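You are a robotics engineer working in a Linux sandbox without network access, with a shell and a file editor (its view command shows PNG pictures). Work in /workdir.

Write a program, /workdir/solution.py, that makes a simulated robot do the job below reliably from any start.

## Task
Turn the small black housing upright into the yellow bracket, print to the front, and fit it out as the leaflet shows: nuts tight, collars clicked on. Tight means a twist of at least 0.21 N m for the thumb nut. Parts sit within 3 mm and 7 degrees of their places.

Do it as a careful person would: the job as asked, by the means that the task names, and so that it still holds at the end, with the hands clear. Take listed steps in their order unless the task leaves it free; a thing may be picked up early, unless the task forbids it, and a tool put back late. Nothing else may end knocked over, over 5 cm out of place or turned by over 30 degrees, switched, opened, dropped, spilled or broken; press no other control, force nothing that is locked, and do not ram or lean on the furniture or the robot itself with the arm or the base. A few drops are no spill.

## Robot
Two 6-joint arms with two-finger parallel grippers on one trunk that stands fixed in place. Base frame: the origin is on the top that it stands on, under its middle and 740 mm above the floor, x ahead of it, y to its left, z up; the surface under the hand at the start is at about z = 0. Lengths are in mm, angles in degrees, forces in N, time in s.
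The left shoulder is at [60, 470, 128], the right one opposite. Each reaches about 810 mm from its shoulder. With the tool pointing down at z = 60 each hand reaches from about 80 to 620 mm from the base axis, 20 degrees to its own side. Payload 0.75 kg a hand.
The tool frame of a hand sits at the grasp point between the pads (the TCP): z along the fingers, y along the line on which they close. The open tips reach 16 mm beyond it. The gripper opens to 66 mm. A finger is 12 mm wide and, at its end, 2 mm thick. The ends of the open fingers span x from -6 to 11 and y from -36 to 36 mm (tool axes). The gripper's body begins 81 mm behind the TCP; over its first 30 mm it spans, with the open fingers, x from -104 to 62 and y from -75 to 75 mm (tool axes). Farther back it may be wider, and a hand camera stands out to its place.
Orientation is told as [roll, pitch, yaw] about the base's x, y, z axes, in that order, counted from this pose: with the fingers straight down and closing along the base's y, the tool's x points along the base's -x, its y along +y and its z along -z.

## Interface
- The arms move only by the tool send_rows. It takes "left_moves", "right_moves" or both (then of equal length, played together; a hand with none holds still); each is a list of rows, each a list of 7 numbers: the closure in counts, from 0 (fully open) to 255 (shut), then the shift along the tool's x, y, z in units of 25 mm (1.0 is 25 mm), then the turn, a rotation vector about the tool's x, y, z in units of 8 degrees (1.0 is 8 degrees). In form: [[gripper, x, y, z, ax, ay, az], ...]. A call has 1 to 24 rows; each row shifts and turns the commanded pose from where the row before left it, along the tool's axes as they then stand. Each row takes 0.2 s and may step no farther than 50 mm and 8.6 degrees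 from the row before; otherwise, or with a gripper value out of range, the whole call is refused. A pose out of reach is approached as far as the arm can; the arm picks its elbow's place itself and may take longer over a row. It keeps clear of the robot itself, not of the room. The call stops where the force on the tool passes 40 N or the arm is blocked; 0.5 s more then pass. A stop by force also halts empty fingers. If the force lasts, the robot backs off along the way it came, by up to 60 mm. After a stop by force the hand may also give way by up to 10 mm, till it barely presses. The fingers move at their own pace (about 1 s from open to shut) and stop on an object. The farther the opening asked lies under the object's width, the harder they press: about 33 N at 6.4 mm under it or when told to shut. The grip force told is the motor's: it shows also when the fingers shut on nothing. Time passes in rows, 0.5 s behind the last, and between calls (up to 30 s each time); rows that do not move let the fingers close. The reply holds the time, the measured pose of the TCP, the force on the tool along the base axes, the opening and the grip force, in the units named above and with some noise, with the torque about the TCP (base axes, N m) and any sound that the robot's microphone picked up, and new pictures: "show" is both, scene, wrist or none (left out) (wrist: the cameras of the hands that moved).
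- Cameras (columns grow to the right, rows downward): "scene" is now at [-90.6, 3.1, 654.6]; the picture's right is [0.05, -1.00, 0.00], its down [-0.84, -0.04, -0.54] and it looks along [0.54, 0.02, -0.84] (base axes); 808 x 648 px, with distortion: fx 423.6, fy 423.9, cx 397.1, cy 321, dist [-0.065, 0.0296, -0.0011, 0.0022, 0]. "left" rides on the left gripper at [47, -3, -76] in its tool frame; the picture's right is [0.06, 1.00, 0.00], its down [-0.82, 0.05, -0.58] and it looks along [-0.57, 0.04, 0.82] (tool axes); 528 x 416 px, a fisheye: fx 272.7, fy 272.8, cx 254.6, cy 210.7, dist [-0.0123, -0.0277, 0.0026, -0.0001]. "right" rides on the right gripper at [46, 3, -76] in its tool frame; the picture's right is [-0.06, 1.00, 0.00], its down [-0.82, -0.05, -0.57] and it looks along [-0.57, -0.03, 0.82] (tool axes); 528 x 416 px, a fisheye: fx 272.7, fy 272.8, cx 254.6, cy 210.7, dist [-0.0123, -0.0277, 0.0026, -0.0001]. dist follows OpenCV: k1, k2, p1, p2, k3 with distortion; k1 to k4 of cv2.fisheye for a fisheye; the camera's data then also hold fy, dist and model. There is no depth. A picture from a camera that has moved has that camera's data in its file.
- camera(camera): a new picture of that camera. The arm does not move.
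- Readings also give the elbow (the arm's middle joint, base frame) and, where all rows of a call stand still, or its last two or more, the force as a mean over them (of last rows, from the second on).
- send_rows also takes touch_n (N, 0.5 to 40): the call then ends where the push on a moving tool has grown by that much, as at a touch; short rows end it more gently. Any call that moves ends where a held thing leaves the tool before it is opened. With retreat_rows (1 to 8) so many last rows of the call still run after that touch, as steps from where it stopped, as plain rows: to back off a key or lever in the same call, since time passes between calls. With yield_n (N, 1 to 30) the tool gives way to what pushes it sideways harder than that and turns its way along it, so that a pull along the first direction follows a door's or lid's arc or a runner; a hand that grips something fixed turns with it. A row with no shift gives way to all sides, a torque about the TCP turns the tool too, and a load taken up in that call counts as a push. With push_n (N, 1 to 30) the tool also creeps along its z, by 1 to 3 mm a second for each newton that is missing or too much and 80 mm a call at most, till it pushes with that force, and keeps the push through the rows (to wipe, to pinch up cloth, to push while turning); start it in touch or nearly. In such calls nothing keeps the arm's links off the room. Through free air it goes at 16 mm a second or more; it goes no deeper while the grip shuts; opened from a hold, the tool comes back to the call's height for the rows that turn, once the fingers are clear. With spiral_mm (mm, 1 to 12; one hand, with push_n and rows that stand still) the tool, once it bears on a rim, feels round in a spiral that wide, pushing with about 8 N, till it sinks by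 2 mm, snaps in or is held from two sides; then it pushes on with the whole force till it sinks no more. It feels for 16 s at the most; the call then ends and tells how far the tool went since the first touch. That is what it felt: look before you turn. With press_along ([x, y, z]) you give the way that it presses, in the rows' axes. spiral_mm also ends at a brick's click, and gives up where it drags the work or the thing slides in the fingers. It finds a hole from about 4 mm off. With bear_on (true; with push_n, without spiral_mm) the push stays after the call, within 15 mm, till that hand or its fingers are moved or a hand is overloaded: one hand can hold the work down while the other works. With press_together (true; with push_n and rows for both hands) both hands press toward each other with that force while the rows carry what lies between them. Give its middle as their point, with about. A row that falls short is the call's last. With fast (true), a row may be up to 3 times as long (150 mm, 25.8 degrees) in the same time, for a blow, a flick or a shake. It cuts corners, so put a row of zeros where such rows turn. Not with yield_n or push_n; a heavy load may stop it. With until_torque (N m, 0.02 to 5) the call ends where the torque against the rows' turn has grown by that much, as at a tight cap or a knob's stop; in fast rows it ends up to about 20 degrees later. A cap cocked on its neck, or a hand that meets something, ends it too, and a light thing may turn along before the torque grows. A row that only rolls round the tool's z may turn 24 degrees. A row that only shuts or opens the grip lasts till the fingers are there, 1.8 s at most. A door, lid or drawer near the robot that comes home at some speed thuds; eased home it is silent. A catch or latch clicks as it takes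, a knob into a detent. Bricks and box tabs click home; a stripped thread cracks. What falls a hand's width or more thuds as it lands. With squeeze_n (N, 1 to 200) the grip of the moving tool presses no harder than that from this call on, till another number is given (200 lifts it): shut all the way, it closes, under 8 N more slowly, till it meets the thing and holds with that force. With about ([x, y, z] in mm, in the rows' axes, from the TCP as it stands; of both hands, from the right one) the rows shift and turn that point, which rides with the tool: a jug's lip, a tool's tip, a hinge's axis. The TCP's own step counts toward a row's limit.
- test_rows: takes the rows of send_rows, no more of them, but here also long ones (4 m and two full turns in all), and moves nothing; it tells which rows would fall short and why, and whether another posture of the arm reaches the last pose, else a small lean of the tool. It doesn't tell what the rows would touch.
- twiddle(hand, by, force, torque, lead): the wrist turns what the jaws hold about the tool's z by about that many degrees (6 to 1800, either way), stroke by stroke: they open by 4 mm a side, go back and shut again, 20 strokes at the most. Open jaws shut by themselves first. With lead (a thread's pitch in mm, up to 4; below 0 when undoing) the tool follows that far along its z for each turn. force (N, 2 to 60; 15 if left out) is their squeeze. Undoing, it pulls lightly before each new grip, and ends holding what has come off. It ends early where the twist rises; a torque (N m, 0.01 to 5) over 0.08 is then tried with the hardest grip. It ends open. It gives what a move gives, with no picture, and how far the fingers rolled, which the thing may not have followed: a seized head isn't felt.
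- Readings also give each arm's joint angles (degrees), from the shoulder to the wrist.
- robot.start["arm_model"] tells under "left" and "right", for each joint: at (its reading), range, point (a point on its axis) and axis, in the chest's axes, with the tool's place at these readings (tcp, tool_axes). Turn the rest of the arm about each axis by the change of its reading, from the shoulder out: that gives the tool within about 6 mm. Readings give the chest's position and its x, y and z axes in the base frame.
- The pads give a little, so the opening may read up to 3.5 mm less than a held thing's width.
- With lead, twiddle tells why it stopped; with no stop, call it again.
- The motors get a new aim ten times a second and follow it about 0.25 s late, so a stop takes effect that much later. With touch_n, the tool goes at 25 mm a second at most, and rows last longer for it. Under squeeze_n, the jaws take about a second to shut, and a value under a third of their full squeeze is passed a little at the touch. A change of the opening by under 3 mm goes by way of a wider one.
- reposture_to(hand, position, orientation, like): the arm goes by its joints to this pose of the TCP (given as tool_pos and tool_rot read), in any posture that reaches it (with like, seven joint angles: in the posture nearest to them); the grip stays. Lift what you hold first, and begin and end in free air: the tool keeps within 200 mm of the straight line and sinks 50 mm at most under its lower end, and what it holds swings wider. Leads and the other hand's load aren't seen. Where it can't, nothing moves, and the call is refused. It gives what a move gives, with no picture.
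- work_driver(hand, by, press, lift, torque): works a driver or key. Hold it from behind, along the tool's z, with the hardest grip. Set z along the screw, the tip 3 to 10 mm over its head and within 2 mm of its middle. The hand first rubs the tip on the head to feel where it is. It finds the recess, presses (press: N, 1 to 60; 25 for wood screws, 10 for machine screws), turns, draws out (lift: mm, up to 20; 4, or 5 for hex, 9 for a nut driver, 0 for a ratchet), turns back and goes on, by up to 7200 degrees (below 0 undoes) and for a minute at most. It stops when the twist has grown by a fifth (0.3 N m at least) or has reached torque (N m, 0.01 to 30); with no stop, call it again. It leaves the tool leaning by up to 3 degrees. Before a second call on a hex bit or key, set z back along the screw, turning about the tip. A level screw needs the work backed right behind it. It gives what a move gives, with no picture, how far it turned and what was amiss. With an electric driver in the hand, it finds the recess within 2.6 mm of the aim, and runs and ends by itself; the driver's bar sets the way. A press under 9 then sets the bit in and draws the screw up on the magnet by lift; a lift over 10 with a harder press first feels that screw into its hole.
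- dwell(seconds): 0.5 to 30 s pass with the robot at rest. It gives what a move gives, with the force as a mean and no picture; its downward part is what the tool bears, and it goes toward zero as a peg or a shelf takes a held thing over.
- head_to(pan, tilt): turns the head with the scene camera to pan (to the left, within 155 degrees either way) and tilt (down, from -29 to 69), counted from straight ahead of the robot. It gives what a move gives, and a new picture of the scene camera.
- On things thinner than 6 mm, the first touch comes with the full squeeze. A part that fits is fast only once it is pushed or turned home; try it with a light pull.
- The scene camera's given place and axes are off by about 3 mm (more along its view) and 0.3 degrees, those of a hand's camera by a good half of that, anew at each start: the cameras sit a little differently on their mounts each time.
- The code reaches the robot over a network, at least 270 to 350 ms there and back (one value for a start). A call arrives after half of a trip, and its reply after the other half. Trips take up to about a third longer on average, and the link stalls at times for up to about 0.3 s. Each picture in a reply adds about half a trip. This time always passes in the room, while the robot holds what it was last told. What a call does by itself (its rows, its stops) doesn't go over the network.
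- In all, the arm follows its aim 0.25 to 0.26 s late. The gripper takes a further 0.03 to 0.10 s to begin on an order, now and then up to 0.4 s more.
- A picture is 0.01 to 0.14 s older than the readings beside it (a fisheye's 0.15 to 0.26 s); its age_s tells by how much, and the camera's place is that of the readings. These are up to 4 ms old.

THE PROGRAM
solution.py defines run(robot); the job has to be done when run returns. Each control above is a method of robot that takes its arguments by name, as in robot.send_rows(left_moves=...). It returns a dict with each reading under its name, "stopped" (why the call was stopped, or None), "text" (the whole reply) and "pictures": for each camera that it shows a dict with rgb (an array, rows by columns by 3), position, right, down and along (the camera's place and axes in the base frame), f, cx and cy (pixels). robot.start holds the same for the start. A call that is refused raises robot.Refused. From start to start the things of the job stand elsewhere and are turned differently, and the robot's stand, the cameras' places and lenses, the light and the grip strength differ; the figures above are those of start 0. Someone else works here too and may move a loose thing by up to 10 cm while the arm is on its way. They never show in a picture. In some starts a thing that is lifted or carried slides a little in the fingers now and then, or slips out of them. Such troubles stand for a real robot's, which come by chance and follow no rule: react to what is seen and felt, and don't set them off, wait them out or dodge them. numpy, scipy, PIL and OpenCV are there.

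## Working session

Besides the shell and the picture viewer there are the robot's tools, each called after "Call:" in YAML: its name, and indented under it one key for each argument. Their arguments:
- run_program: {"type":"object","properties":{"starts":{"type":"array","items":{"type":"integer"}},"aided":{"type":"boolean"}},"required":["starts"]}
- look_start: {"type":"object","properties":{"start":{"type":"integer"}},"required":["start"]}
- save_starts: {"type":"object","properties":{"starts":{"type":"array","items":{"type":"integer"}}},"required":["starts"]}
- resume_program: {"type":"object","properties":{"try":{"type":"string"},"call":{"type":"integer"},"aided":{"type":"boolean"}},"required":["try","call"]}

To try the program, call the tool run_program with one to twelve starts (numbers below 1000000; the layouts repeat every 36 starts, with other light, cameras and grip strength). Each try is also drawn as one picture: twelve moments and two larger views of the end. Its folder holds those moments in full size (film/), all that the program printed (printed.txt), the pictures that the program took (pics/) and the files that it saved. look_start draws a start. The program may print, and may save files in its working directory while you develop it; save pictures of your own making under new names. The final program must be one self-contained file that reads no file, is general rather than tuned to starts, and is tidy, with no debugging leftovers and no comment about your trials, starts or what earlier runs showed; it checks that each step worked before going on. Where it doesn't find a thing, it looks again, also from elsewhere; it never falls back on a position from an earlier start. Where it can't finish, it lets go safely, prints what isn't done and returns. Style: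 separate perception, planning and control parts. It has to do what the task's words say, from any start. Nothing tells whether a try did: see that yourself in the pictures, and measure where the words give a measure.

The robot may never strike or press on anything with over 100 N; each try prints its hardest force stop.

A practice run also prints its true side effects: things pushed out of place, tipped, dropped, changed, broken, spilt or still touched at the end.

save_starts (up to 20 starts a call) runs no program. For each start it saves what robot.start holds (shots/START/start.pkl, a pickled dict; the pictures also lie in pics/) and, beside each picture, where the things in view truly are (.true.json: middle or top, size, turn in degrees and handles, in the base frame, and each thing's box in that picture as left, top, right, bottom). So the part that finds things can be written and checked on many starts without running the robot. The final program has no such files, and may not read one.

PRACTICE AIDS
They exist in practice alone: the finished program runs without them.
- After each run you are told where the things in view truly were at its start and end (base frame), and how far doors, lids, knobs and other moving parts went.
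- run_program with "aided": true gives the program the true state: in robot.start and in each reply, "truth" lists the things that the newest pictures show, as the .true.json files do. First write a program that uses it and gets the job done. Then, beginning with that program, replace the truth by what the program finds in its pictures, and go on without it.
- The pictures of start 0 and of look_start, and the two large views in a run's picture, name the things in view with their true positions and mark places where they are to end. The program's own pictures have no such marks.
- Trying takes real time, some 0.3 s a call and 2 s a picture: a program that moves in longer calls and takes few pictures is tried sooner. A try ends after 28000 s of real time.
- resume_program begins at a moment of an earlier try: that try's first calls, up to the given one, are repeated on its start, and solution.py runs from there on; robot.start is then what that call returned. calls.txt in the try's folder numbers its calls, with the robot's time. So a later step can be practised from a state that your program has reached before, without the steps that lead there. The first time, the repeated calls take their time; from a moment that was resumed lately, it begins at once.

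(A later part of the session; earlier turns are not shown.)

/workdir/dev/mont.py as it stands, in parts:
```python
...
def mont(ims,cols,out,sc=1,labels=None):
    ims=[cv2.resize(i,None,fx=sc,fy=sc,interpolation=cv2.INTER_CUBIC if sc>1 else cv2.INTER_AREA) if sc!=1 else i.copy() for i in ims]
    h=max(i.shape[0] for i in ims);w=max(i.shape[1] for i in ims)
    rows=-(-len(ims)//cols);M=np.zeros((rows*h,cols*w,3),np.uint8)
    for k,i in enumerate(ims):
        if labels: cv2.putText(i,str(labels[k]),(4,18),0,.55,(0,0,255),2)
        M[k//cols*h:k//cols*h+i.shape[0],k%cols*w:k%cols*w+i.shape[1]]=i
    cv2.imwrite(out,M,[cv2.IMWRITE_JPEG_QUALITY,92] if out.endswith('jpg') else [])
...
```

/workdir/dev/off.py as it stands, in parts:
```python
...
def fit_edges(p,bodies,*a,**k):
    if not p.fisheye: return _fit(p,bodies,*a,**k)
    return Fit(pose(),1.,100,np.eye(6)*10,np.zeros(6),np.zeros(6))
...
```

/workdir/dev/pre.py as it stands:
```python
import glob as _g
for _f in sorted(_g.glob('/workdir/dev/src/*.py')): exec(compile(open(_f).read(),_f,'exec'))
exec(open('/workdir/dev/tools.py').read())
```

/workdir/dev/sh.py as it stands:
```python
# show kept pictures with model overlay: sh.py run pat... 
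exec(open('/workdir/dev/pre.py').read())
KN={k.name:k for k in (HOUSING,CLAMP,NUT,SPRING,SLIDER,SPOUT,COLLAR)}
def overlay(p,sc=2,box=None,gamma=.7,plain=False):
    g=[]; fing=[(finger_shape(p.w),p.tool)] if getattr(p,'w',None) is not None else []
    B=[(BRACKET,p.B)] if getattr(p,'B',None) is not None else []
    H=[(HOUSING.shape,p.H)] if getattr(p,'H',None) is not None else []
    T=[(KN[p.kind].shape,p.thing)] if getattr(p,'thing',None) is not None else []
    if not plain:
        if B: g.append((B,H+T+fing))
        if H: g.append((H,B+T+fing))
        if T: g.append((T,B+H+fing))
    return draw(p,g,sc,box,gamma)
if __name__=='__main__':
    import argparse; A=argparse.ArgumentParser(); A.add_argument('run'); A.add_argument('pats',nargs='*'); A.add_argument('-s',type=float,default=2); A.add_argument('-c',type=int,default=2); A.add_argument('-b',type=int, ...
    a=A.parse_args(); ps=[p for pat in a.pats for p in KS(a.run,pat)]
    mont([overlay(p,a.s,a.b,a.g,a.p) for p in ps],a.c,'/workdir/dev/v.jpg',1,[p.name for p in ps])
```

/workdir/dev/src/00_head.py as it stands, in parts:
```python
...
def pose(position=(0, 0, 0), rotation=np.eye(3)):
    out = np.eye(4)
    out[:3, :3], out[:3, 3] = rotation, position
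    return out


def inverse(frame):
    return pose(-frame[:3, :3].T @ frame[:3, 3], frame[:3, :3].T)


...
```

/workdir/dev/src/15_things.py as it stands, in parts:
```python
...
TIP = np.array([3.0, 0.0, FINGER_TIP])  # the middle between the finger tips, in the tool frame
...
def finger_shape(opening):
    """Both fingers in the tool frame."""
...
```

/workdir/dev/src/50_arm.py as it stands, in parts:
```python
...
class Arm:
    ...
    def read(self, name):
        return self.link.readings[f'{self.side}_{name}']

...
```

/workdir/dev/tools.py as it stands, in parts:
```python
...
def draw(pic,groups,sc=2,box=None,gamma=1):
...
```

Call:
run_program:
  starts: [0,2,5,8,11,13]
  aided: true

```text
start 0: the program ran to its end; ended at 105 s after 56 calls; force stops 0; side effects: none; picture: runs/020_start0/film.png
truly, at the start (base frame, mm): small black housing middle [348.0, 332.0, 19.0], turned -86.0 degrees; green spring middle [472.0, 182.0, 23.0], turned 52.0 degrees; white slider middle [194.0, 165.0, 7.0], turned -53.0 degrees; toe clamp middle [397.0, 63.0, 6.0], turned 110.0 degrees; grey hose spout middle [182.0, -120.0, 25.0], turned -46.0 degrees; toe clamp middle [527.0, -281.0, 6.0], turned 19.0 degrees; grey hose spout middle [464.0, 91.0, 25.0], turned 99.0 degrees; thumb nut middle [181.0, -223.0, 8.0], turned 100.0 degrees; orange collar middle [346.0, -143.0, 10.0], turned -87.0 degrees; thumb nut middle [270.0, -254.0, 8.0], turned 48.0 degrees; orange collar middle [297.0, -338.0, 10.0], turned -133.0 degrees; leaflet middle [611.0, 41.0, 133.0], turned -89.0 degrees
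truly, at the end (base frame, mm): small black housing middle [289.0, 506.0, 59.0], turned 91.0 degrees; green spring middle [472.0, 182.0, 23.0], turned 52.0 degrees; white slider middle [194.0, 165.0, 7.0], turned -53.0 degrees; toe clamp middle [397.0, 63.0, 6.0], turned 110.0 degrees; grey hose spout middle [182.0, -120.0, 25.0], turned -46.0 degrees; toe clamp middle [527.0, -281.0, 6.0], turned 19.0 degrees; grey hose spout middle [464.0, 91.0, 25.0], turned 99.0 degrees; thumb nut middle [181.0, -223.0, 8.0], turned 100.0 degrees; orange collar middle [346.0, -143.0, 10.0], turned -87.0 degrees; thumb nut middle [270.0, -254.0, 8.0], turned 48.0 degrees; orange collar middle [297.0, -338.0, 10.0], turned -133.0 degrees; leaflet middle [611.0, 41.0, 133.0], turned -89.0 degrees
ne 1131, in check_load
    raise Trouble(f'the {name} has slipped out')
<run_path>.Trouble: the housing has slipped out

start 2: the program ran to its end; ended at 472 s after 232 calls; force stops 0; side effects: none; picture: runs/020_start2/film.png
truly, at the start (base frame, mm): small black housing middle [366.0, 197.0, 19.0], turned -104.0 degrees; green spring middle [367.0, 346.0, 23.0], turned -147.0 degrees; white slider middle [414.0, 321.0, 7.0], turned -152.0 degrees; toe clamp middle [465.0, -112.0, 6.0], turned 115.0 degrees; grey hose spout middle [377.0, -326.0, 25.0], turned 126.0 degrees; toe clamp middle [436.0, -18.0, 6.0], turned -142.0 degrees; grey hose spout middle [60.0, -116.0, 25.0], turned -38.0 degrees; thumb nut middle [147.0, -377.0, 8.0], turned -175.0 degrees; orange collar middle [464.0, -354.0, 10.0], turned -89.0 degrees; thumb nut middle [243.0, -347.0, 8.0], turned 145.0 degrees; orange collar middle [351.0, -403.0, 10.0], turned -104.0 degrees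; leaflet middle [658.0, 23.0, 133.0], turned -88.0 degrees
truly, at the end (base frame, mm): small black housing middle [305.0, -50.0, 99.0], turned -90.0 degrees; green spring middle [367.0, 346.0, 23.0], turned -147.0 degrees; white slider middle [414.0, 321.0, 7.0], turned -152.0 degrees; toe clamp middle [305.0, 36.0, 66.0], turned 90.0 degrees; grey hose spout middle [377.0, -326.0, 25.0], turned 126.0 degrees; toe clamp middle [304.0, -137.0, 66.0], turned -90.0 degrees; grey hose spout middle [60.0, -116.0, 25.0], turned -38.0 degrees; thumb nut middle [147.0, -377.0, 8.0], turned -175.0 degrees; orange collar middle [464.0, -354.0, 10.0], turned -89.0 degrees; thumb nut middle [305.0, -155.0, 80.0], turned 101.0 degrees
e
    raise Trouble(f'the {thing.kind.name} is not where it was')
<run_path>.Trouble: the thumb nut is not where it was

start 5: the program ran to its end; ended at 942 s after 466 calls; force stops 0; side effects: guide spout0 is still touched; picture: runs/020_start5/film.png
truly, at the start (base frame, mm): small black housing middle [336.0, 330.0, 19.0], turned -91.0 degrees; green spring middle [366.0, 218.0, 23.0], turned 133.0 degrees; white slider middle [189.0, 217.0, 7.0], turned 46.0 degrees; toe clamp middle [475.0, -18.0, 6.0], turned 157.0 degrees; grey hose spout middle [198.0, -62.0, 25.0], turned -71.0 degrees; toe clamp middle [465.0, -145.0, 6.0], turned -165.0 degrees; grey hose spout middle [511.0, 73.0, 25.0], turned -91.0 degrees; thumb nut middle [189.0, -309.0, 8.0], turned -108.0 degrees; orange collar middle [298.0, -281.0, 10.0], turned -92.0 degrees; thumb nut middle [244.0, -169.0, 8.0], turned -94.0 degrees; orange collar middle [529.0, -297.0, 10.0], turned -106.0 degrees; leaflet middle [644.0, 15.0, 133.0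], turned -90.0 degrees
truly, at the end (base frame, mm): small black housing middle [305.0, 50.0, 99.0], turned -90.0 degrees; green spring middle [306.0, 80.0, 135.0], turned 115.0 degrees; white slider middle [306.0, 81.0, 164.0], turned 46.0 degrees; toe clamp middle [306.0, 137.0, 66.0], turned 90.0 degrees; grey hose spout middle [302.0, 18.0, 172.0], turned -71.0 degrees; toe clamp middle [305.0, -36.0, 66.0], turned -91.0 degrees; grey hose spout middle [511.0, 73.0, 25.0], turned -91.0 degrees; thumb nut middle [305.0, 155.0, 80.0], turned -92.0 degrees; orange collar middle [298.0, -281.0, 10.0], turned -92.0 degrees; thumb nut middle [305.0, -55.0, 80.0], turned -123.0 degrees; orange collar middle [529.0, -297.0, 10.0], turned -106.0 degrees; leaflet middle [644.0, 15.0, 133.0], turned -90.0 degrees

start 8: the program ran to its end; ended at 590 s after 275 calls; force stops 0; side effects: guide nut1 is still touched; picture: runs/020_start8/film.png
truly, at the start (base frame, mm): small black housing middle [371.0, 296.0, 19.0], turned -98.0 degrees; green spring middle [369.0, 113.0, 23.0], turned 36.0 degrees; white slider middle [198.0, 355.0, 7.0], turned -4.0 degrees; toe clamp middle [500.0, -292.0, 6.0], turned 169.0 degrees; grey hose spout middle [421.0, 146.0, 25.0], turned -3.0 degrees; toe clamp middle [440.0, 38.0, 6.0], turned 171.0 degrees; grey hose spout middle [171.0, -352.0, 25.0], turned 89.0 degrees; thumb nut middle [339.0, -176.0, 8.0], turned -74.0 degrees; orange collar middle [432.0, -184.0, 10.0], turned -75.0 degrees; thumb nut middle [230.0, -201.0, 8.0], turned -7.0 degrees; orange collar middle [358.0, -342.0, 10.0], turned -93.0 degrees; leaflet middle [605.0, 12.0, 133.0], turned -94.0 degrees
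truly, at the end (base frame, mm): small black housing middle [305.0, 50.0, 99.0], turned -90.0 degrees; green spring middle [369.0, 113.0, 23.0], turned 36.0 degrees; white slider middle [198.0, 355.0, 7.0], turned -4.0 degrees; toe clamp middle [305.0, -37.0, 66.0], turned -90.0 degrees; grey hose spout middle [421.0, 146.0, 25.0], turned -3.0 degrees; toe clamp middle [304.0, 137.0, 66.0], turned 90.0 degrees; grey hose spout middle [171.0, -352.0, 25.0], turned 89.0 degrees; thumb nut middle [305.0, -55.0, 80.0], turned -119.0 degrees; orange collar middle [432.0, -184.0, 10.0], turned -75.0 degrees; thumb nut middle [308.0, 148.0, 100.0], turned -12.0 degrees; orange collar middle [358.0, -342.0, 10.0], turned -93.0 degrees; leaflet middle [605.0, 12.0, 133.0], turned -94.0 degrees

start 11: the program ran to its end; ended at 57 s after 31 calls; force stops 0; side effects: none; picture: runs/020_start11/film.png
truly, at the start (base frame, mm): small black housing middle [271.0, 188.0, 19.0], turned -93.0 degrees; green spring middle [382.0, 305.0, 23.0], turned 36.0 degrees; white slider middle [404.0, 355.0, 7.0], turned -73.0 degrees; toe clamp middle [319.0, -242.0, 6.0], turned -54.0 degrees; grey hose spout middle [474.0, 106.0, 25.0], turned 22.0 degrees; toe clamp middle [102.0, -137.0, 6.0], turned 19.0 degrees; grey hose spout middle [132.0, -266.0, 25.0], turned -22.0 degrees; thumb nut middle [210.0, -237.0, 8.0], turned 168.0 degrees; orange collar middle [424.0, -260.0, 10.0], turned -120.0 degrees; thumb nut middle [324.0, -415.0, 8.0], turned -81.0 degrees; orange collar middle [471.0, -388.0, 10.0], turned -117.0 degrees; leaflet middle [651.0, -165.0, 133.0], turned -87.0 degrees
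truly, at the end (base frame, mm): small black housing middle [230.0, 247.0, 19.0], turned -94.0 degrees; green spring middle [382.0, 305.0, 23.0], turned 36.0 degrees; white slider middle [404.0, 355.0, 7.0], turned -73.0 degrees; toe clamp middle [319.0, -242.0, 6.0], turned -54.0 degrees; grey hose spout middle [474.0, 106.0, 25.0], turned 22.0 degrees; toe clamp middle [102.0, -137.0, 6.0], turned 19.0 degrees; grey hose spout middle [132.0, -266.0, 25.0], turned -22.0 degrees; thumb nut middle [210.0, -237.0, 8.0], turned 168.0 degrees; orange collar middle [424.0, -260.0, 10.0], turned -120.0 degrees; thumb nut middle [324.0, -415.0, 8.0], turned -81.0 degrees; orange collar middle [471.0, -388.0, 10.0], turned -117.0 degrees
ure
    raise Trouble(f'the {thing.kind.name} is not where it was')
<run_path>.Trouble: the housing is not where it was

start 13: the program ran to its end; ended at 203 s after 107 calls; force stops 0; side effects: guide toe0 is still touched; picture: runs/020_start13/film.png
truly, at the start (base frame, mm): small black housing middle [219.0, 319.0, 19.0], turned -107.0 degrees; green spring middle [431.0, 191.0, 23.0], turned 48.0 degrees; white slider middle [154.0, 98.0, 7.0], turned 0.0 degrees; toe clamp middle [315.0, -375.0, 6.0], turned -100.0 degrees; grey hose spout middle [115.0, -289.0, 25.0], turned -6.0 degrees; toe clamp middle [154.0, -139.0, 6.0], turned 151.0 degrees; grey hose spout middle [114.0, -47.0, 25.0], turned 8.0 degrees; thumb nut middle [198.0, -221.0, 8.0], turned -53.0 degrees; orange collar middle [425.0, -101.0, 10.0], turned 50.0 degrees; thumb nut middle [275.0, -168.0, 8.0], turned -62.0 degrees; orange collar middle [454.0, -258.0, 10.0], turned 150.0 degrees; leaflet middle [617.0, 44.0, 133.0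], turned -102.0 degrees
truly, at the end (base frame, mm): small black housing middle [305.0, 50.0, 99.0], turned -90.0 degrees; green spring middle [431.0, 191.0, 23.0], turned 48.0 degrees; white slider middle [154.0, 98.0, 7.0], turned 0.0 degrees; toe clamp middle [306.0, -36.0, 75.0], turned -91.0 degrees; grey hose spout middle [115.0, -289.0, 25.0], turned -6.0 degrees; toe clamp middle [154.0, -139.0, 6.0], turned 151.0 degrees; grey hose spout middle [114.0, -47.0, 25.0], turned 8.0 degrees; thumb nut middle [198.0, -221.0, 8.0], turned -53.0 degrees; orange collar middle [425.0, -101.0, 10.0], turned 50.0 degrees; thumb nut middle [275.0, -168.0, 8.0], turned -62.0 degrees; orange collar middle [454.0, -258.0, 10.0], turned 150.0 degrees; leaflet middle [617.0, 44.0, 133.0], turned -102.0 degrees
```

```bash
cd /workdir/runs; for d in 020_*; do echo $d; grep "INSERTED\|Trouble\|Error" $d/log.txt | cut -c1-150; done
```

```text
020_start0
    raise Trouble(f'the {name} has slipped out')
<run_path>.Trouble: the housing has slipped out
020_start11
    raise Trouble(f'the {thing.kind.name} is not where it was')
<run_path>.Trouble: the housing is not where it was
020_start13
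[68] INSERTED housing True
[105] INSERTED right toe clamp False
020_start2
[72] INSERTED housing True
[103] INSERTED right toe clamp True
[134] INSERTED left toe clamp True
[165] INSERTED right thumb nut True
    raise Trouble(f'the {thing.kind.name} is not where it was')
<run_path>.Trouble: the thumb nut is not where it was
020_start5
[67] INSERTED housing True
[99] INSERTED right toe clamp True
[130] INSERTED left toe clamp True
[163] INSERTED right thumb nut True
[261] INSERTED left thumb nut True
[380] INSERTED spring True
[414] INSERTED slider True
[464] INSERTED short spout False
020_start8
[68] INSERTED housing True
[99] INSERTED right toe clamp True
[150] INSERTED left toe clamp True
[181] INSERTED right thumb nut True
[273] INSERTED left thumb nut False
```

```bash
cd /workdir/runs; grep -v "push_n\|calibrate\|lower\|^  \|Traceback" 020_start0/log.txt | cut -c1-220 | tail -16; echo; sed -n '/CHECKPOINT housing$/,$p' 020_start5/log.txt | grep -v "push_n\|localise\|TRUTH\|stroke \|send_rows" | sed -n '1,200p' | cut -c1-130 | sed -n '/PLAN right thumb/,/PLAN left thumb/p'
```

```text
[28] PLAN housing [261.2 325.9  19. ] [('left', array([  0., -48.,   0.]), array([290., 320.,   0.]), 11), ('left', array([  0., -10.,   0.]), array([301.5,  49.7,  12. ]), 6)]
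[31] localise 0.93 56 [ 0.1  1.  -0.  -0.2 -0.5 -0. ]
[31] measure housing 0.83 278 [-2.9 -1.4  0.7  0.2 -0.2 -0.1]
[34] at grasp [ 0.9 -0.2  1.8]
[36] closed 41.3 [ 0.5 -0.   1.7  0.  -0.2  0.2]
[40] localise 0.0 9 [0. 0. 0. 0. 0. 0.]
[40] load 0.7 [ 0.4 -0.4 -0.1] [ 0.2 -0.5  0.1]
[43] down [ 1.8 -0.5  0.9 -0.2 -0.5  0.3] [0.2, -0.3, 1.6]
[46] PLAN housing [291.8 319.5   0. ] [('left', array([  0., -10.,   0.]), array([301.5,  49.7,  12. ]), 6)]
[49] localise 1.0 155 [ 1.  -0.2  0.5 -0.   0.4 -0.1]
[49] measure housing 0.67 322 [-2.5  0.6  0.4  0.1 -0.4  1.2]
[52] at grasp [0.7 0.2 1.2]
[54] closed 41.3 [ 0.2 -0.   1.3 -0.1 -0.5  0.4]
[56]     send_rows {} stopped in row 10 (left hand): the held thing left the tool; the commanded pose is now the measured one heard: thud stopped in row 10 (left hand): the held thing left the tool; the commanded pose is
<run_path>.Trouble: the housing has slipped out


[139] PLAN right thumb nut [ 244. -169.    0.] [('right', array([150.,   0.,   0.]), array([307. , -58.9,  80.1]), 4)]
[142] measure thumb nut 0.58 62 [ 2.1 -5.1  0.1 -0.   0.   0. ]
[143]    lower 12 [0.7 1.6 1.7] [-0.4 -0.4 -0.1]
[144]    lower 4 [-0.1  0.   0.2] [ 0.1 -0.  -0.1]
[145]    lower 0 [-0.2  0.1  1.1] [-0.1 -0.  -0.2]
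[145] at grasp [ 0.2 -0.1 -1.1]
[147] closed 28.9 [ 0.1 -0.1 -1.3 -0.3 -0.2 -0.4]
[151] load 0.24 [-0.6 -0.  -0.3] [ 0.   0.3 -0. ]
[152]    lower 27.5 [0.2 1.9 0.9] [ 0.2 -0.2  0. ]
[153]    lower 21.5 [-1.3  0.7 -1.4] [ 0.2 -0.2 -0. ]
[155] load 0.27 [-0.7 -0.1 -0.4] [-0. -0. -0.]
[155] CHECKPOINT right_thumb_nut_over
[156]    lower 16.5 [ 0.3 -0.   2. ] [-0.4 -0.1  0.1]
[157]    lower 12.5 [ 0.9 -0.7  0. ] [-0.1 -0.   0.1]
[158] feel 0.5 [-0.4 -1.6  9.7] F [-0.5, -1.3, 9.6]
[159] circled [ 0.4 -0.6  9.5] F [1.6, 1.0, 12.4]
[160] feel 1.3 [-0.  -1.1  9.6] F [1.4, 1.9, 7.2]
[161] circled [-2.3  0.8 -0.8] F [-0.2, -0.2, 13.8]
[162] feel 2.2 [-2.3  0.7 -0.8] F [-0.3, 0.2, 2.6]
[163] INSERTED right thumb nut True
[165] load 0.33 [-1.4  0.1 -1.3] [ 0.  -2.9  0. ]
[170] CHECKPOINT right_thumb_nut_on
[170] strokes 168.0 [144.   0.   0.]
[172]    lower 12 [0.4 0.4 0.7] [ 0.1 -1.1 -0. ]
[173]    lower 5 [-0.2  0.4  0.3] [-0.1 -1.6 -0. ]
[174]    lower 0 [-0.1  0.3 -0.8] [-0.1 -2.2 -0.1]
[175] round the nut [-0.6 -0.8 -1.3]
[206] tighten 0.6 0.123 32.4
[207] tighten 2.7 0.148 32.6
[208] tighten 4.7 0.18 33.0
[209] tighten 6.3 0.176 33.0
[210] tighten 8.0 0.169 33.4
[211] tighten 10.2 0.252 32.9
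[212] tighten 12.1 0.294 33.0
[213] tighten 13.5 0.422 32.5
[221] CHECKPOINT right_thumb_nut
[221] PLAN left thumb nut [ 189. -309.    0.] [('right', array([165.,   0.,   0.]), array([130.,  20.,   0.]), 5), ('left', array(
```

View /workdir/runs/020_start0/film.png

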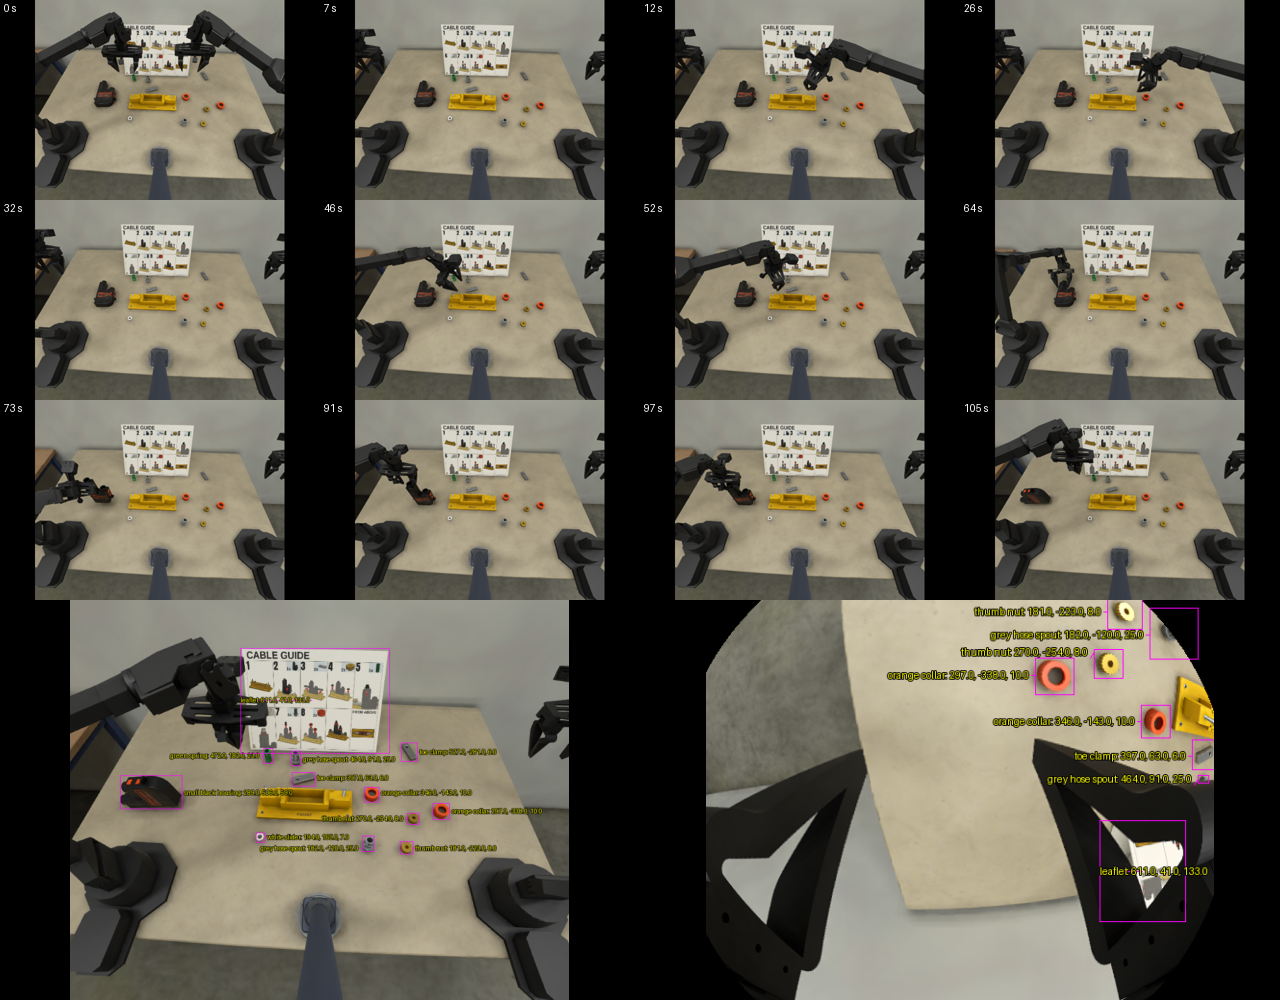

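```bash
cd /workdir/runs; for s in 2 5 8; do echo start $s; grep "tighten\|strokes" 020_start$s/log.txt | awk '{printf "%s:%s ", $3, $4} /strokes/{print ""}'; echo; done; grep "stroke \|until" 020_start5/log.txt | grep -v "send_rows {'[a-z_]*': [0-9.]*} *$" | cut -c1-150 | awk 'NR<3 || (NR>11 && NR<21) || NR>39'
```

```text
start 2
168.0:[138. 
-0.5:0.045 1.0:0.053 3.3:0.067 4.7:0.092 6.9:0.095 9.2:0.042 10.8:0.11 13.1:0.062 15.0:0.149 16.9:0.18 18.5:0.172 20.5:0.118 22.4:0.211 24.6:0.244 
start 5
168.0:[144. 
0.6:0.123 2.7:0.148 4.7:0.18 6.3:0.176 8.0:0.169 10.2:0.252 12.1:0.294 13.5:0.422 84.0:[120.2 
0.3:0.19 2.5:0.203 4.5:0.183 7.0:0.141 8.6:0.124 10.7:0.178 12.3:0.186 13.9:0.278 16.0:0.214 17.3:0.283 19.7:0.373 
start 8
168.0:[144. 
0.3:0.284 2.0:0.263 3.8:0.301 5.7:0.322 7.8:0.339 9.6:0.422 
[177] stroke 167 167 [-5.   2.6 -2.1] 27.6 0.02 [-3.0, 2.3, -0.2] 339.5
[179] stroke 335 168 [-6.   2.9 -2.2] 26.7 0.01 [-2.8, 4.0, -1.9] 345.9
[199] stroke 2015 168 [-5.5  2.8 -0.5] 29.0 -0.01 [-2.2, 2.3, -0.2] 411.9
[201] stroke 2183 168 [-5.2  2.2  0.1] 28.7 0.04 [-2.5, 0.8, 0.9] 418.6
[203]     send_rows {'until_torque': 0.15} stopped in row 4 (right hand): the torque grew by the amount asked; the commanded pose is now the measured 
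[203] stroke 2216 33 [  1.7 -10.9  -1.1] 26.4 -0.1 [-0.9, -1.1, 0.1] 423.9
[275] stroke 83 83 [ 3.3  1.  -2.8] 28.7 0.08 [4.8, -3.1, -1.0] 557.7
[277] stroke 168 84 [ 2.  -0.  -2.3] 29.0 0.06 [1.4, -1.5, 0.0] 563.5
[279] stroke 251 84 [ 1.4 -0.1 -2.1] 29.2 0.07 [4.4, -4.8, 0.4] 568.7
[281] stroke 335 84 [ 1.5 -0.1 -2.6] 28.7 0.05 [5.7, -5.7, 0.7] 573.4
[283] stroke 419 84 [ 1.2 -0.3 -2.4] 28.9 0.06 [3.5, -3.4, 0.5] 578.5
[323] stroke 2099 84 [ 1.5  0.2 -3.3] 29.5 0.06 [5.0, -4.2, 0.0] 675.9
[325] stroke 2183 85 [ 0.6 -0.5 -3.2] 29.9 0.04 [4.2, -5.4, 0.4] 680.3
[327] stroke 2267 83 [ 1.7  0.1 -3.9] 29.3 0.1 [6.6, -7.0, -1.2] 685.0
[329]     send_rows {'until_torque': 0.15} stopped in row 5 (left hand): the torque grew by the amount asked; the commanded pose is now the measured o
[329] stroke 2342 75 [ 3.3  2.  -3.8] 29.7 -0.07 [-0.4, 2.1, -0.1] 689.9
```

```bash
cd /workdir/runs; f(){ sed -n "/PLAN $2/,\$p" 020_start$1/log.txt | grep -v "push_n\|TRUTH\|send_rows\|lower" | tail -$3 | cut -c1-140; echo; }; f 13 "right toe" 19; f 8 "left thumb" 17; f 5 "short spout" 26;  f 2 "left thumb" 12 | head -4
```

```text
[83] at grasp [-0.8  0.4 -0.4]
[85] closed 21.7 [-0.7  0.2 -0.4  0.1  0.2 -0.1]
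[89] localise 0.99 162 [0.  0.2 1.  0.1 0.1 0. ]
[89] load 0.79 [-1.1 -0.1 -1.4] [ 0.  -0.6 -0.4]
[93] localise 1.0 157 [-0.1  0.1 -0.3  0.   0.  -0.1]
[93] load 0.77 [-1.1 -0.1 -1.4] [-0.  -0.8 -0.4]
[93] CHECKPOINT right_toe_clamp_over
[96] feel 0.5 [ 0.8  3.  27.4] F [-2.0, -1.4, 7.3]
[97] circled [-0.2  2.7 13.5] F [-2.1, -3.6, 1.6]
[98] feel 1.3 [-0.1  2.7  8.9] F [-3.5, -1.1, 2.1]
[99] circled [0.1 2.9 3.6] F [-3.1, -3.4, 4.5]
[100] feel 2.2 [0.1 2.9 3.6] F [-3.6, -3.9, 0.6]
[101] circled [-0.2  2.7  4.3] F [-1.9, -1.9, 1.7]
[102] feel 3.0 [-0.2  2.9  3.3] F [-5.3, -5.5, 5.9]
[103] circled [0.  2.6 5.2] F [-2.2, -1.7, 1.0]
[104] feel None [-0.   2.7  3.4] F [-1.9, -2.5, 1.1]
[105] INSERTED right toe clamp False
[107] localise 0.97 129 [-0.   0.1 -0.2 -0.1  0.1  0.1]
[107] load 0.77 [-1.2 -0.1 -1.4] [-0.  -0.  -0.2]

[257] localise 0.83 79 [-0.3  0.   0.   0.1 -0.4 -0.2]
[257] load 0.58 [-0.4  0.1 -0.5] [ 0.   1.2 -0.1]
[261] localise 0.76 57 [0.  0.9 0.5 0.1 0.  0.1]
[261] load 0.53 [-0.2  0.  -1.4] [ 0.  -0.6 -0.1]
[261] CHECKPOINT left_thumb_nut_over
[264] feel 0.5 [ 0.2 -1.  13.5] F [-2.3, 3.3, 4.3]
[265] circled [ 1.2 -1.7 12.2] F [-0.7, 2.8, 4.4]
[266] feel 1.3 [ 1.4 -1.6 12.1] F [-0.4, 3.3, 3.6]
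[267] circled [ 1.6 -2.7 11.2] F [0.4, 1.9, 4.2]
[268] feel 2.2 [ 1.7 -2.6 11.2] F [0.3, 0.1, 4.5]
[269] circled [ 2.3 -2.7 10.8] F [1.9, -1.6, 2.1]
[270] feel 3.0 [ 2.2 -2.7 10.8] F [1.4, -1.5, 3.8]
[271] circled [ 2.7 -3.1 10.4] F [1.4, 0.1, 3.0]
[272] feel None [ 2.6 -2.9 10.2] F [2.3, -2.9, 4.1]
[273] INSERTED left thumb nut False
[275] localise 0.81 102 [ 0.   0.3 -0.9 -0.1  0.1  0.2]
[275] load 0.58 [-2.8 -0.   2.4] [  0.1 -29.9  -0.2]

[426] localise 0.84 196 [-0.7  0.5 -0.   0.1 -0.1  0.1]
[426] measure hose spout 0.72 122 [ 1.6 -4.5  0.2  0.2 -0.1 -0. ]
[429] at grasp [0.  1.3 0.3]
[431] closed 19.8 [ 0.4  1.3  0.4  0.3 -0.1  0.1]
[435] localise 0.92 148 [ 0.6 -0.5  0.9 -0.1  0.1 -0. ]
[435] load 0.33 [-3.9 -0.2 -2.6] [ -0.3 -21.3   0. ]
[435] tower 0.76 37 [ 0.1 -0.5  0.   0.  -0.   0.2]
[439] localise 0.92 143 [ 0.9  0.1  0.  -0.1  0.3  0. ]
[439] load 0.4 [ 1.7  0.1 -4.6] [-0.  21.8  0. ]
[439] tower 1.0 12 [ 0.1  0.1 -0.   0.   0.   0.1]
[439] CHECKPOINT short_spout_over
[442] tip 0.0 [-4.5 -1.3  3. ] F [1.5, 2.0, 4.3]
[443] tip 0.0 [-1.4 -2.4  1.9] F [1.8, 3.7, 4.3]
[444] tip 0.0 [ 2.7 -3.   0.4] F [3.2, 5.1, 4.4]
[445] tipped 0.0 [ 7.6 -3.4 -1.5] F [2.5, 4.5, 3.9]
[451] tip 1.8 [-5.1  2.4  3.5] F [-1.0, -2.0, 3.0]
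[452] tip 1.8 [-4.8  2.5  3.5] F [1.4, 4.0, 6.6]
[453] tip 1.8 [-0.6  2.7  3.2] F [1.7, 6.0, 4.9]
[454] tipped 1.8 [4.2 2.2 2.6] F [3.4, 5.2, 4.2]
[459] tip -1.8 [-3.8 -2.7  2.8] F [-0.5, -1.3, 4.6]
[460] tip -1.8 [-3.4 -2.9  2.8] F [3.1, 4.5, 5.4]
[461] tip -1.8 [ 0.7 -3.2  1.7] F [2.9, 5.6, 4.6]
[462] tipped -1.8 [ 7.5 -3.1 -0.7] F [2.2, 5.1, 4.1]
[464] INSERTED short spout False
[466] localise 0.96 85 [-1.4 -0.  -0.4 -0.1  0.1 -0.3]
[466] load 0.25 [-2.4 -0.3 -1.7] [-0.1 -2.   0. ]

  File "solution.py", line 1550, in whole
    arm, goal = job.bring(step); thing = arm.held
                ~~~~~~~~~^^^^^^
  File "solution.py", line 1384, in bring
```

```bash
cd /workdir/dev; cat > v2.py <<'E'
# v2.py scale cols [x0 y0 x1 y1 | -] run:pat[:p] ...
exec(open('/workdir/dev/sh.py').read().split("if __name__")[0])
sc,cols=float(sys.argv[1]),int(sys.argv[2]); box=None if sys.argv[3]=='-' else list(map(int,sys.argv[3].split(',')))
ims=[];names=[]
for a in sys.argv[4:]:
    run,pat,*o=a.split(':')
    for f in sorted(glob.glob(f'/workdir/runs/{run}/k*{pat}*.pkl')):
        p=KP(f); ims.append(overlay(p,sc,box,.7,'p' in o)); names.append(run+' '+p.name)
mont(ims,cols,'/workdir/dev/v.jpg',1,names)
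E
ls ../runs/020_start2/k02*; python3 v2.py 2.5 3 150,110,380,300 020_start5:0435_load 020_start5:0439_load:p 020_start5:0466_load 020_start8:0261_load 020_start8:0275_load:p 020_start13:0107_load
```

```text
../runs/020_start2/k0227_after.pkl
../runs/020_start2/k0229_scene.pkl
../runs/020_start2/k0232_measure.pkl
```

View /workdir/dev/v.jpg

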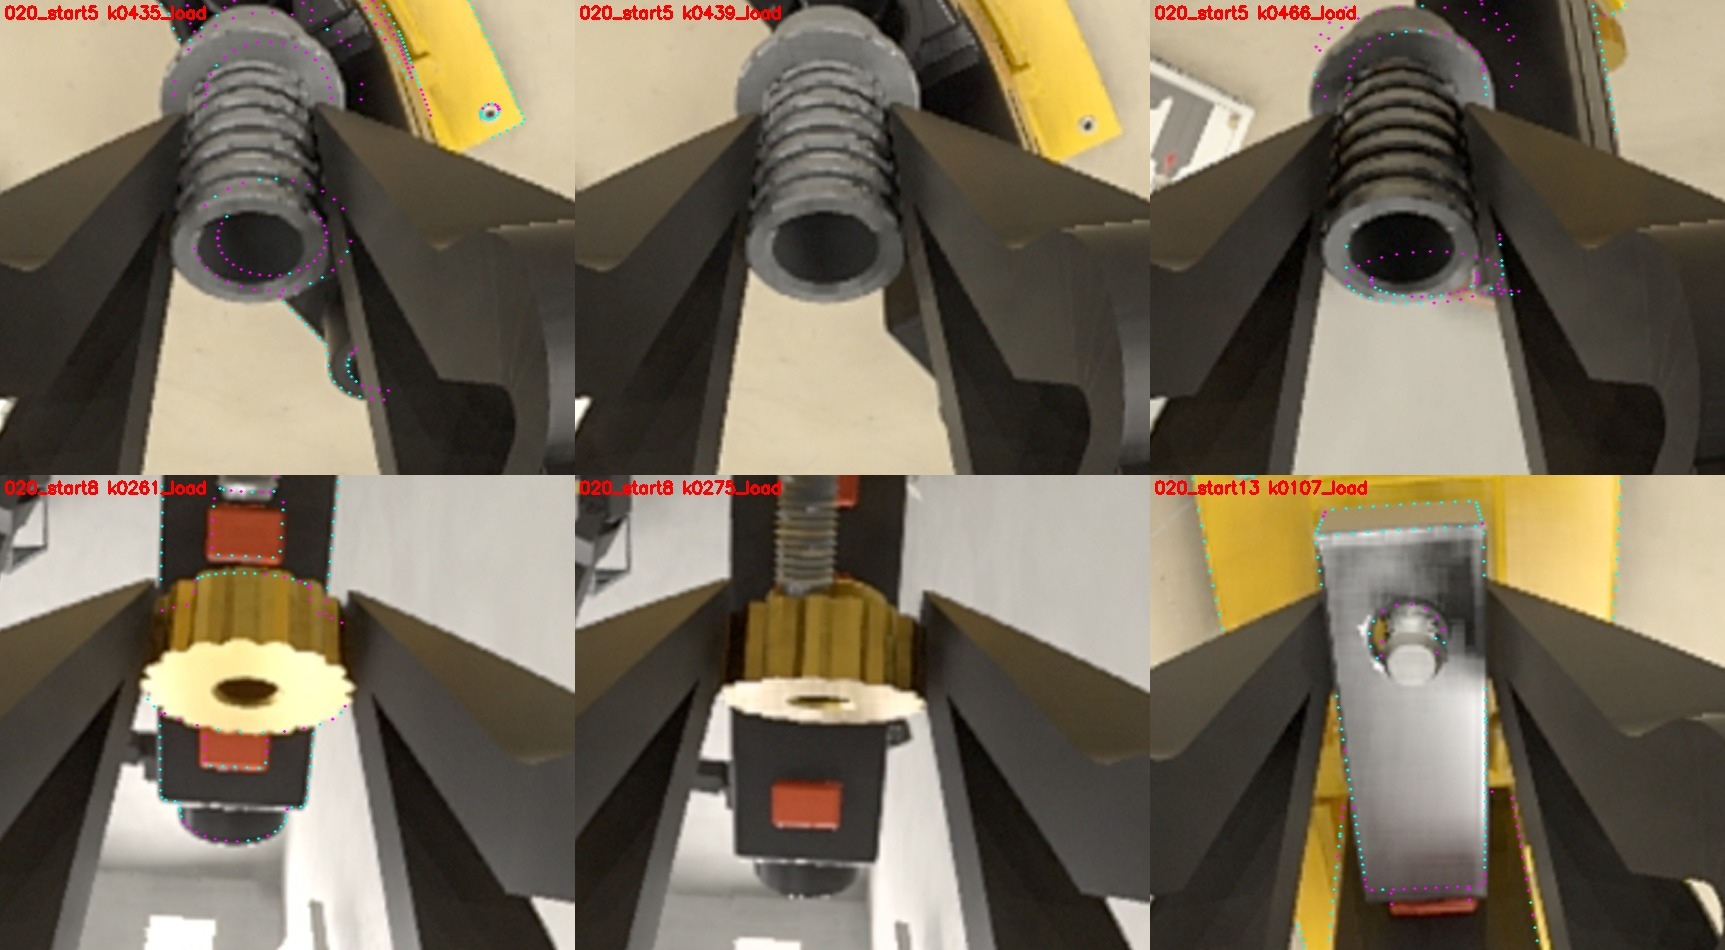

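```bash
cd /workdir/dev; grep "calibrate" ../runs/020_start5/log.txt | cut -c1-120; grep "PLAN short\|PLAN left thumb" ../runs/020_start[58]/log.txt | cut -c1-260; cat > t24.py <<'E'
exec(open('/workdir/dev/sh.py').read().split("if __name__")[0])
ims=[]
for run,pat in (('020_start5','0435_load'),('020_start5','0426_measure'),('020_start2','0232_measure')):
  for p in KS(run,pat):
    F=[(finger_shape(p.w),p.tool)]; T=[(KN[p.kind].shape,p.thing)]
    print(inverse(p.tool)@p.thing, (inverse(p.tool)@p.pose)[:3,3])
    ims.append(draw(p,[(F,T,0),(T,F)],2.5,(150,90,380,300),.7))
mont(ims,3,'/workdir/dev/v.jpg',1)
E
python3 t24.py
```

```text
[6] calibrate right [ 46.1   1.8 -75.9] 0.87 293 [-0.3  3.6 -1.7  1.6  4.  -3.4]
[9] calibrate right [ 46.1   1.8 -75.9] 0.92 215 [-3.4  2.2  1.9  0.6 -0.5 -0.2]
[12] calibrate right [ 46.1   1.8 -75.9] 0.94 231 [ 1.2 -0.8 -0.3 -0.  -0.   0.1]
[15] calibrate right [ 46.1   1.8 -75.9] 0.97 341 [ 1.2  0.5 -0.2  0.3  0.2 -0.1]
[19] calibrate left [ 46.3  -3.3 -76.6] 0.98 297 [ 0.4  4.2 -1.9  1.5 -1.5 -2.3]
[22] calibrate left [ 46.3  -3.5 -76.7] 0.97 295 [-0.6 -0.9 -1.7 -0.4  0.1 -0.2]
[25] calibrate left [ 46.3  -3.5 -76.7] 0.95 208 [-1.2  0.7  0.6 -0.1 -0.4  0.1]
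[28] calibrate left [ 46.3  -3.6 -76.7] 0.98 292 [-0.4  0.4  1.1  0.  -0.2  0. ]
../runs/020_start5/log.txt:[221] PLAN left thumb nut [ 189. -309.    0.] [('right', array([165.,   0.,   0.]), array([130.,  20.,   0.]), 5), ('left', array([-75., -12.,   0.]), array([307.1, 151.3,  80.1]), 6)]
../runs/020_start5/log.txt:[239] PLAN left thumb nut [130.9  19.4   0. ] [('left', array([ 15., -12.,   0.]), array([307.1, 151.3,  80.1]), 6)]
../runs/020_start5/log.txt:[423] PLAN short spout [198. -62.   0.] [('right', array([135., -12.,   0.]), array([307. ,  16.2, 116.4]), 5)]
../runs/020_start8/log.txt:[241] PLAN left thumb nut [ 230. -201.    0.] [('left', array([-75., -32.,   0.]), array([308.1, 155. ,  80.1]), 19)]
[[ 0.69 -0.69 -0.2   7.63]
 [-0.71 -0.71 -0.    0.01]
 [-0.14  0.14 -0.98 45.24]
 [ 0.    0.    0.    1.  ]] [ 46.06   1.82 -75.92]
[[ 0.69 -0.7  -0.18 16.55]
 [-0.71 -0.7  -0.01 -0.56]
 [-0.12  0.13 -0.98 77.89]
 [ 0.    0.    0.    1.  ]] [ 46.06   1.82 -75.92]
[[  0.61   0.59   0.53 -19.44]
 [  0.7   -0.71  -0.01   2.73]
 [  0.37   0.38  -0.85  61.44]
 [  0.     0.     0.     1.  ]] [ 47.79   3.18 -78.47]
```

View /workdir/dev/v.jpg

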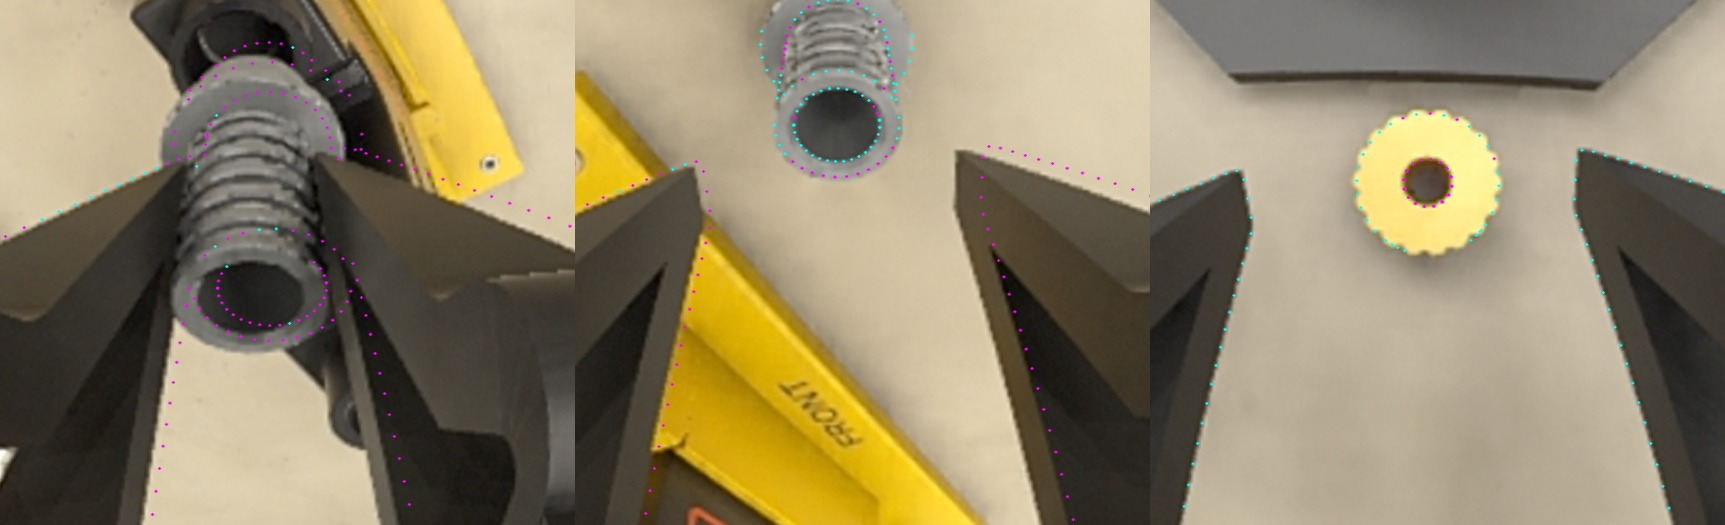

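```bash
cd /workdir/dev; for s in 2 5 8 13; do grep "lower\|feel\|tip\|INSERTED" ../runs/020_start$s/log.txt | awk '/lower/{l=$0; n=0} /feel|tip/{if(n==0)print l; n++; if(n==1) print; last=$0} /INSERTED/{if(n>1)print last; print "   ==> " $3,$4,$5,$6,$7}' | sed 's/F \[.*//; s/  */ /g' | tr '\n' ' ' | sed 's/\(True\|False\)/&\n/g' | sed 's/\[[0-9]*\]//g' | cut -c1-170; echo; done
cat > t25.py <<'E'
exec(open('/workdir/dev/sh.py').read().split("if __name__")[0])
p=KS('020_start13','0107_load')[0]; print(p.thing, p.B[:3,3])
for p in KS('020_start5','*_cal'):
    tool=p.tool; m=inverse(tool)@p.pose; p.pose=m
    f=fit_edges(p,[(finger_shape(66),pose())],[],TIP,np.diag([2.5,2.5,2.5,.1,.1,.1])**2,search=10,clear=0)
    print(p.name,round(f.score,2),f.count,f.step)
R=[]
for i in range(36):
  for h in('left','right'):
    p=SP(i,h); p.pose=inverse(p.tool)@p.pose
    f=fit_edges(p,[(finger_shape(p.width),pose())],[],TIP,np.diag([2.5,2.5,2.5,.1,.1,.1])**2,search=10,clear=0)
    R.append(np.r_[f.score,f.step[:3]])
R=np.array(R); print(np.sort(R[:,0]), R[R[:,0]>.6,1:].std(0),np.abs(R[R[:,0]>.6,1:]).max(0))
E
python3 t25.py
```

```text
 lower 43.0 [0.1 0.1 1. ] [-0. 0. -0.1]  feel 0.5 [2.8 0.1 1.3]   ==> housing True
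   lower 31.999999999999993 [-0.4 1.5 -0.6] [ 0.2 -0.2 -0. ]  feel 0.5 [ 0.4 1.6 -0.4]   ==> right toe clamp True
   lower 31.999999999999993 [-2.3 -1.1 -1.2] [0.4 0.1 0.2]  feel 0.5 [-1.2 -2.5 1.2]   ==> left toe clamp True
   lower 12.5 [1.1 0.7 0.7] [ 0.2 -0.4 0.2]  feel 0.5 [0.6 0.1 9.8]   feel 1.3 [ 0.5 -0.6 1.4]   ==> right thumb nut True
  

 lower 43.0 [ 0.2 -0.1 -1.7] [-0.2 0.3 0. ]  feel 0.5 [ 0.5 -0.1 2. ]   ==> housing True
   lower 31.999999999999993 [0.1 1.4 0.6] [ 0.2 -0.2 0.2]  feel 0.5 [-1.7 1.2 1.1]   ==> right toe clamp True
   lower 31.999999999999993 [ 1.2 -1. -0.3] [-0.3 -0.3 0.2]  feel 0.5 [ 0.3 -0.6 1. ]   ==> left toe clamp True
   lower 12.5 [ 0.9 -0.7 0. ] [-0.1 -0. 0.1]  feel 0.5 [-0.4 -1.6 9.7]   feel 2.2 [-2.3 0.7 -0.8]   ==> right thumb nut True
   lower 12.5 [-0. 2.3 -0.5] [-0.2 -0.2 -0. ]  feel 0.5 [-0.1 -0.2 1.4]   ==> left thumb nut True
   lower 35 [0.2 0.1 1.5] [-0. -0. 0.]  feel 0.5 [ 0.4 0.3 32.9]   feel None [ 0.9 -0.9 2.5]   ==> spring True
   lower 4 [ 0.1 -0.2 1.3] [-0. -0.3 -0.3]  tip 0.0 [-3.5 0.1 -0.9]   feel 0.5 [ 0.6 -1. 0.7]   ==> slider True
   lower 4 [0.8 0.2 0.7] [-0.1 -1.5 -0.1]  tip 0.0 [-4.5 -1.3 3. ]   lower 4 [1.5 1. 2.1] [-0.2 -0.4 -0.2]  tip 1.8 [-5.1 2.4 3.5]   lower 4 [-0.3 0.8 -1.1] [0.1 0.3 0.1]
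  

 lower 43.0 [-0.1 -0.1 0.2] [0.1 0. 0.1]  feel 0.5 [ 2.4 -3.5 2.2]   ==> housing True
   lower 31.999999999999993 [ 0.6 0.7 -1. ] [ 0.1 -0.1 -0.1]  feel 0.5 [-0.1 0.3 -0.2]   ==> right toe clamp True
   lower 31.999999999999993 [-0.2 -0. -0.4] [ 0. -0.3 0.3]  feel 0.5 [ 0.4 -0.8 0.1]   ==> left toe clamp True
   lower 12.5 [ 0.8 0. -0.3] [-0.1 0.3 0.1]  feel 0.5 [-0.7 -0.8 10.1]   feel 1.3 [-0.9 -2. 1.6]   ==> right thumb nut True
   lower 12.5 [-0.3 -0.7 0.6] [ 0.3 -0. 0. ]  feel 0.5 [ 0.2 -1. 13.5]   feel None [ 2.6 -2.9 10.2]   ==> left thumb nut False
  

 lower 43.0 [ 0. -0.5 0.1] [ 0.3 0.1 -0.2]  feel 0.5 [ 0.7 -2.2 0.7]   ==> housing True
   lower 31.999999999999993 [-0.2 0.4 0.5] [-0.1 0.2 -0. ]  feel 0.5 [ 0.8 3. 27.4]   feel None [-0. 2.7 3.4]   ==> right toe clamp False
  

[[ -0.01   1.     0.01 304.95]
 [ -1.    -0.01   0.02 -36.82]
 [  0.02  -0.01   1.    68.08]
 [  0.     0.     0.     1.  ]] [305.1   49.46  -0.  ]
k0006_cal 0.57 106 [ 0.29 -0.03 -3.02  0.05  0.04 -0.04]
k0009_cal 0.45 108 [-0.1  -0.21 -2.05  0.01  0.06 -0.01]
k0012_cal 0.56 106 [ 0.23 -0.05 -2.94  0.03  0.06 -0.03]
k0015_cal 0.58 106 [ 0.26 -0.02 -3.01  0.04  0.07 -0.03]
k0019_cal 0.76 110 [ 0.13 -0.03 -0.29  0.06  0.03 -0.01]
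k0022_cal 0.85 110 [ 0.12 -0.03 -0.25  0.07  0.03  0.02]
k0025_cal 0.73 110 [ 0.12 -0.01 -0.25  0.06  0.02  0.02]
k0028_cal 0.86 110 [ 0.12 -0.02 -0.28  0.06  0.01  0.01]
[0.46 0.51 0.53 0.77 0.78 0.78 0.79 0.79 0.8  0.8  0.8  0.8  0.8  0.8  0.81 0.81 0.81 0.81 0.81 0.81 0.81 0.82 0.82 0.82 0.82 0.83 0.83 0.83 0.83 0.83 0.84 0.84 0.84
 0.84 0.84 0.84 0.84 0.84 0.84 0.84 0.84 0.84 0.85 0.85 0.85 0.85 0.85 0.85 0.85 0.85 0.85 0.86 0.86 0.86 0.86 0.86 0.86 0.86 0.86 0.86 0.86 0.87 0.87 0.87 0.87 0.87
 0.87 0.87 0.88 0.88 0.88 0.89] [1.4  1.46 1.63] [3.13 4.4  5.76]
```

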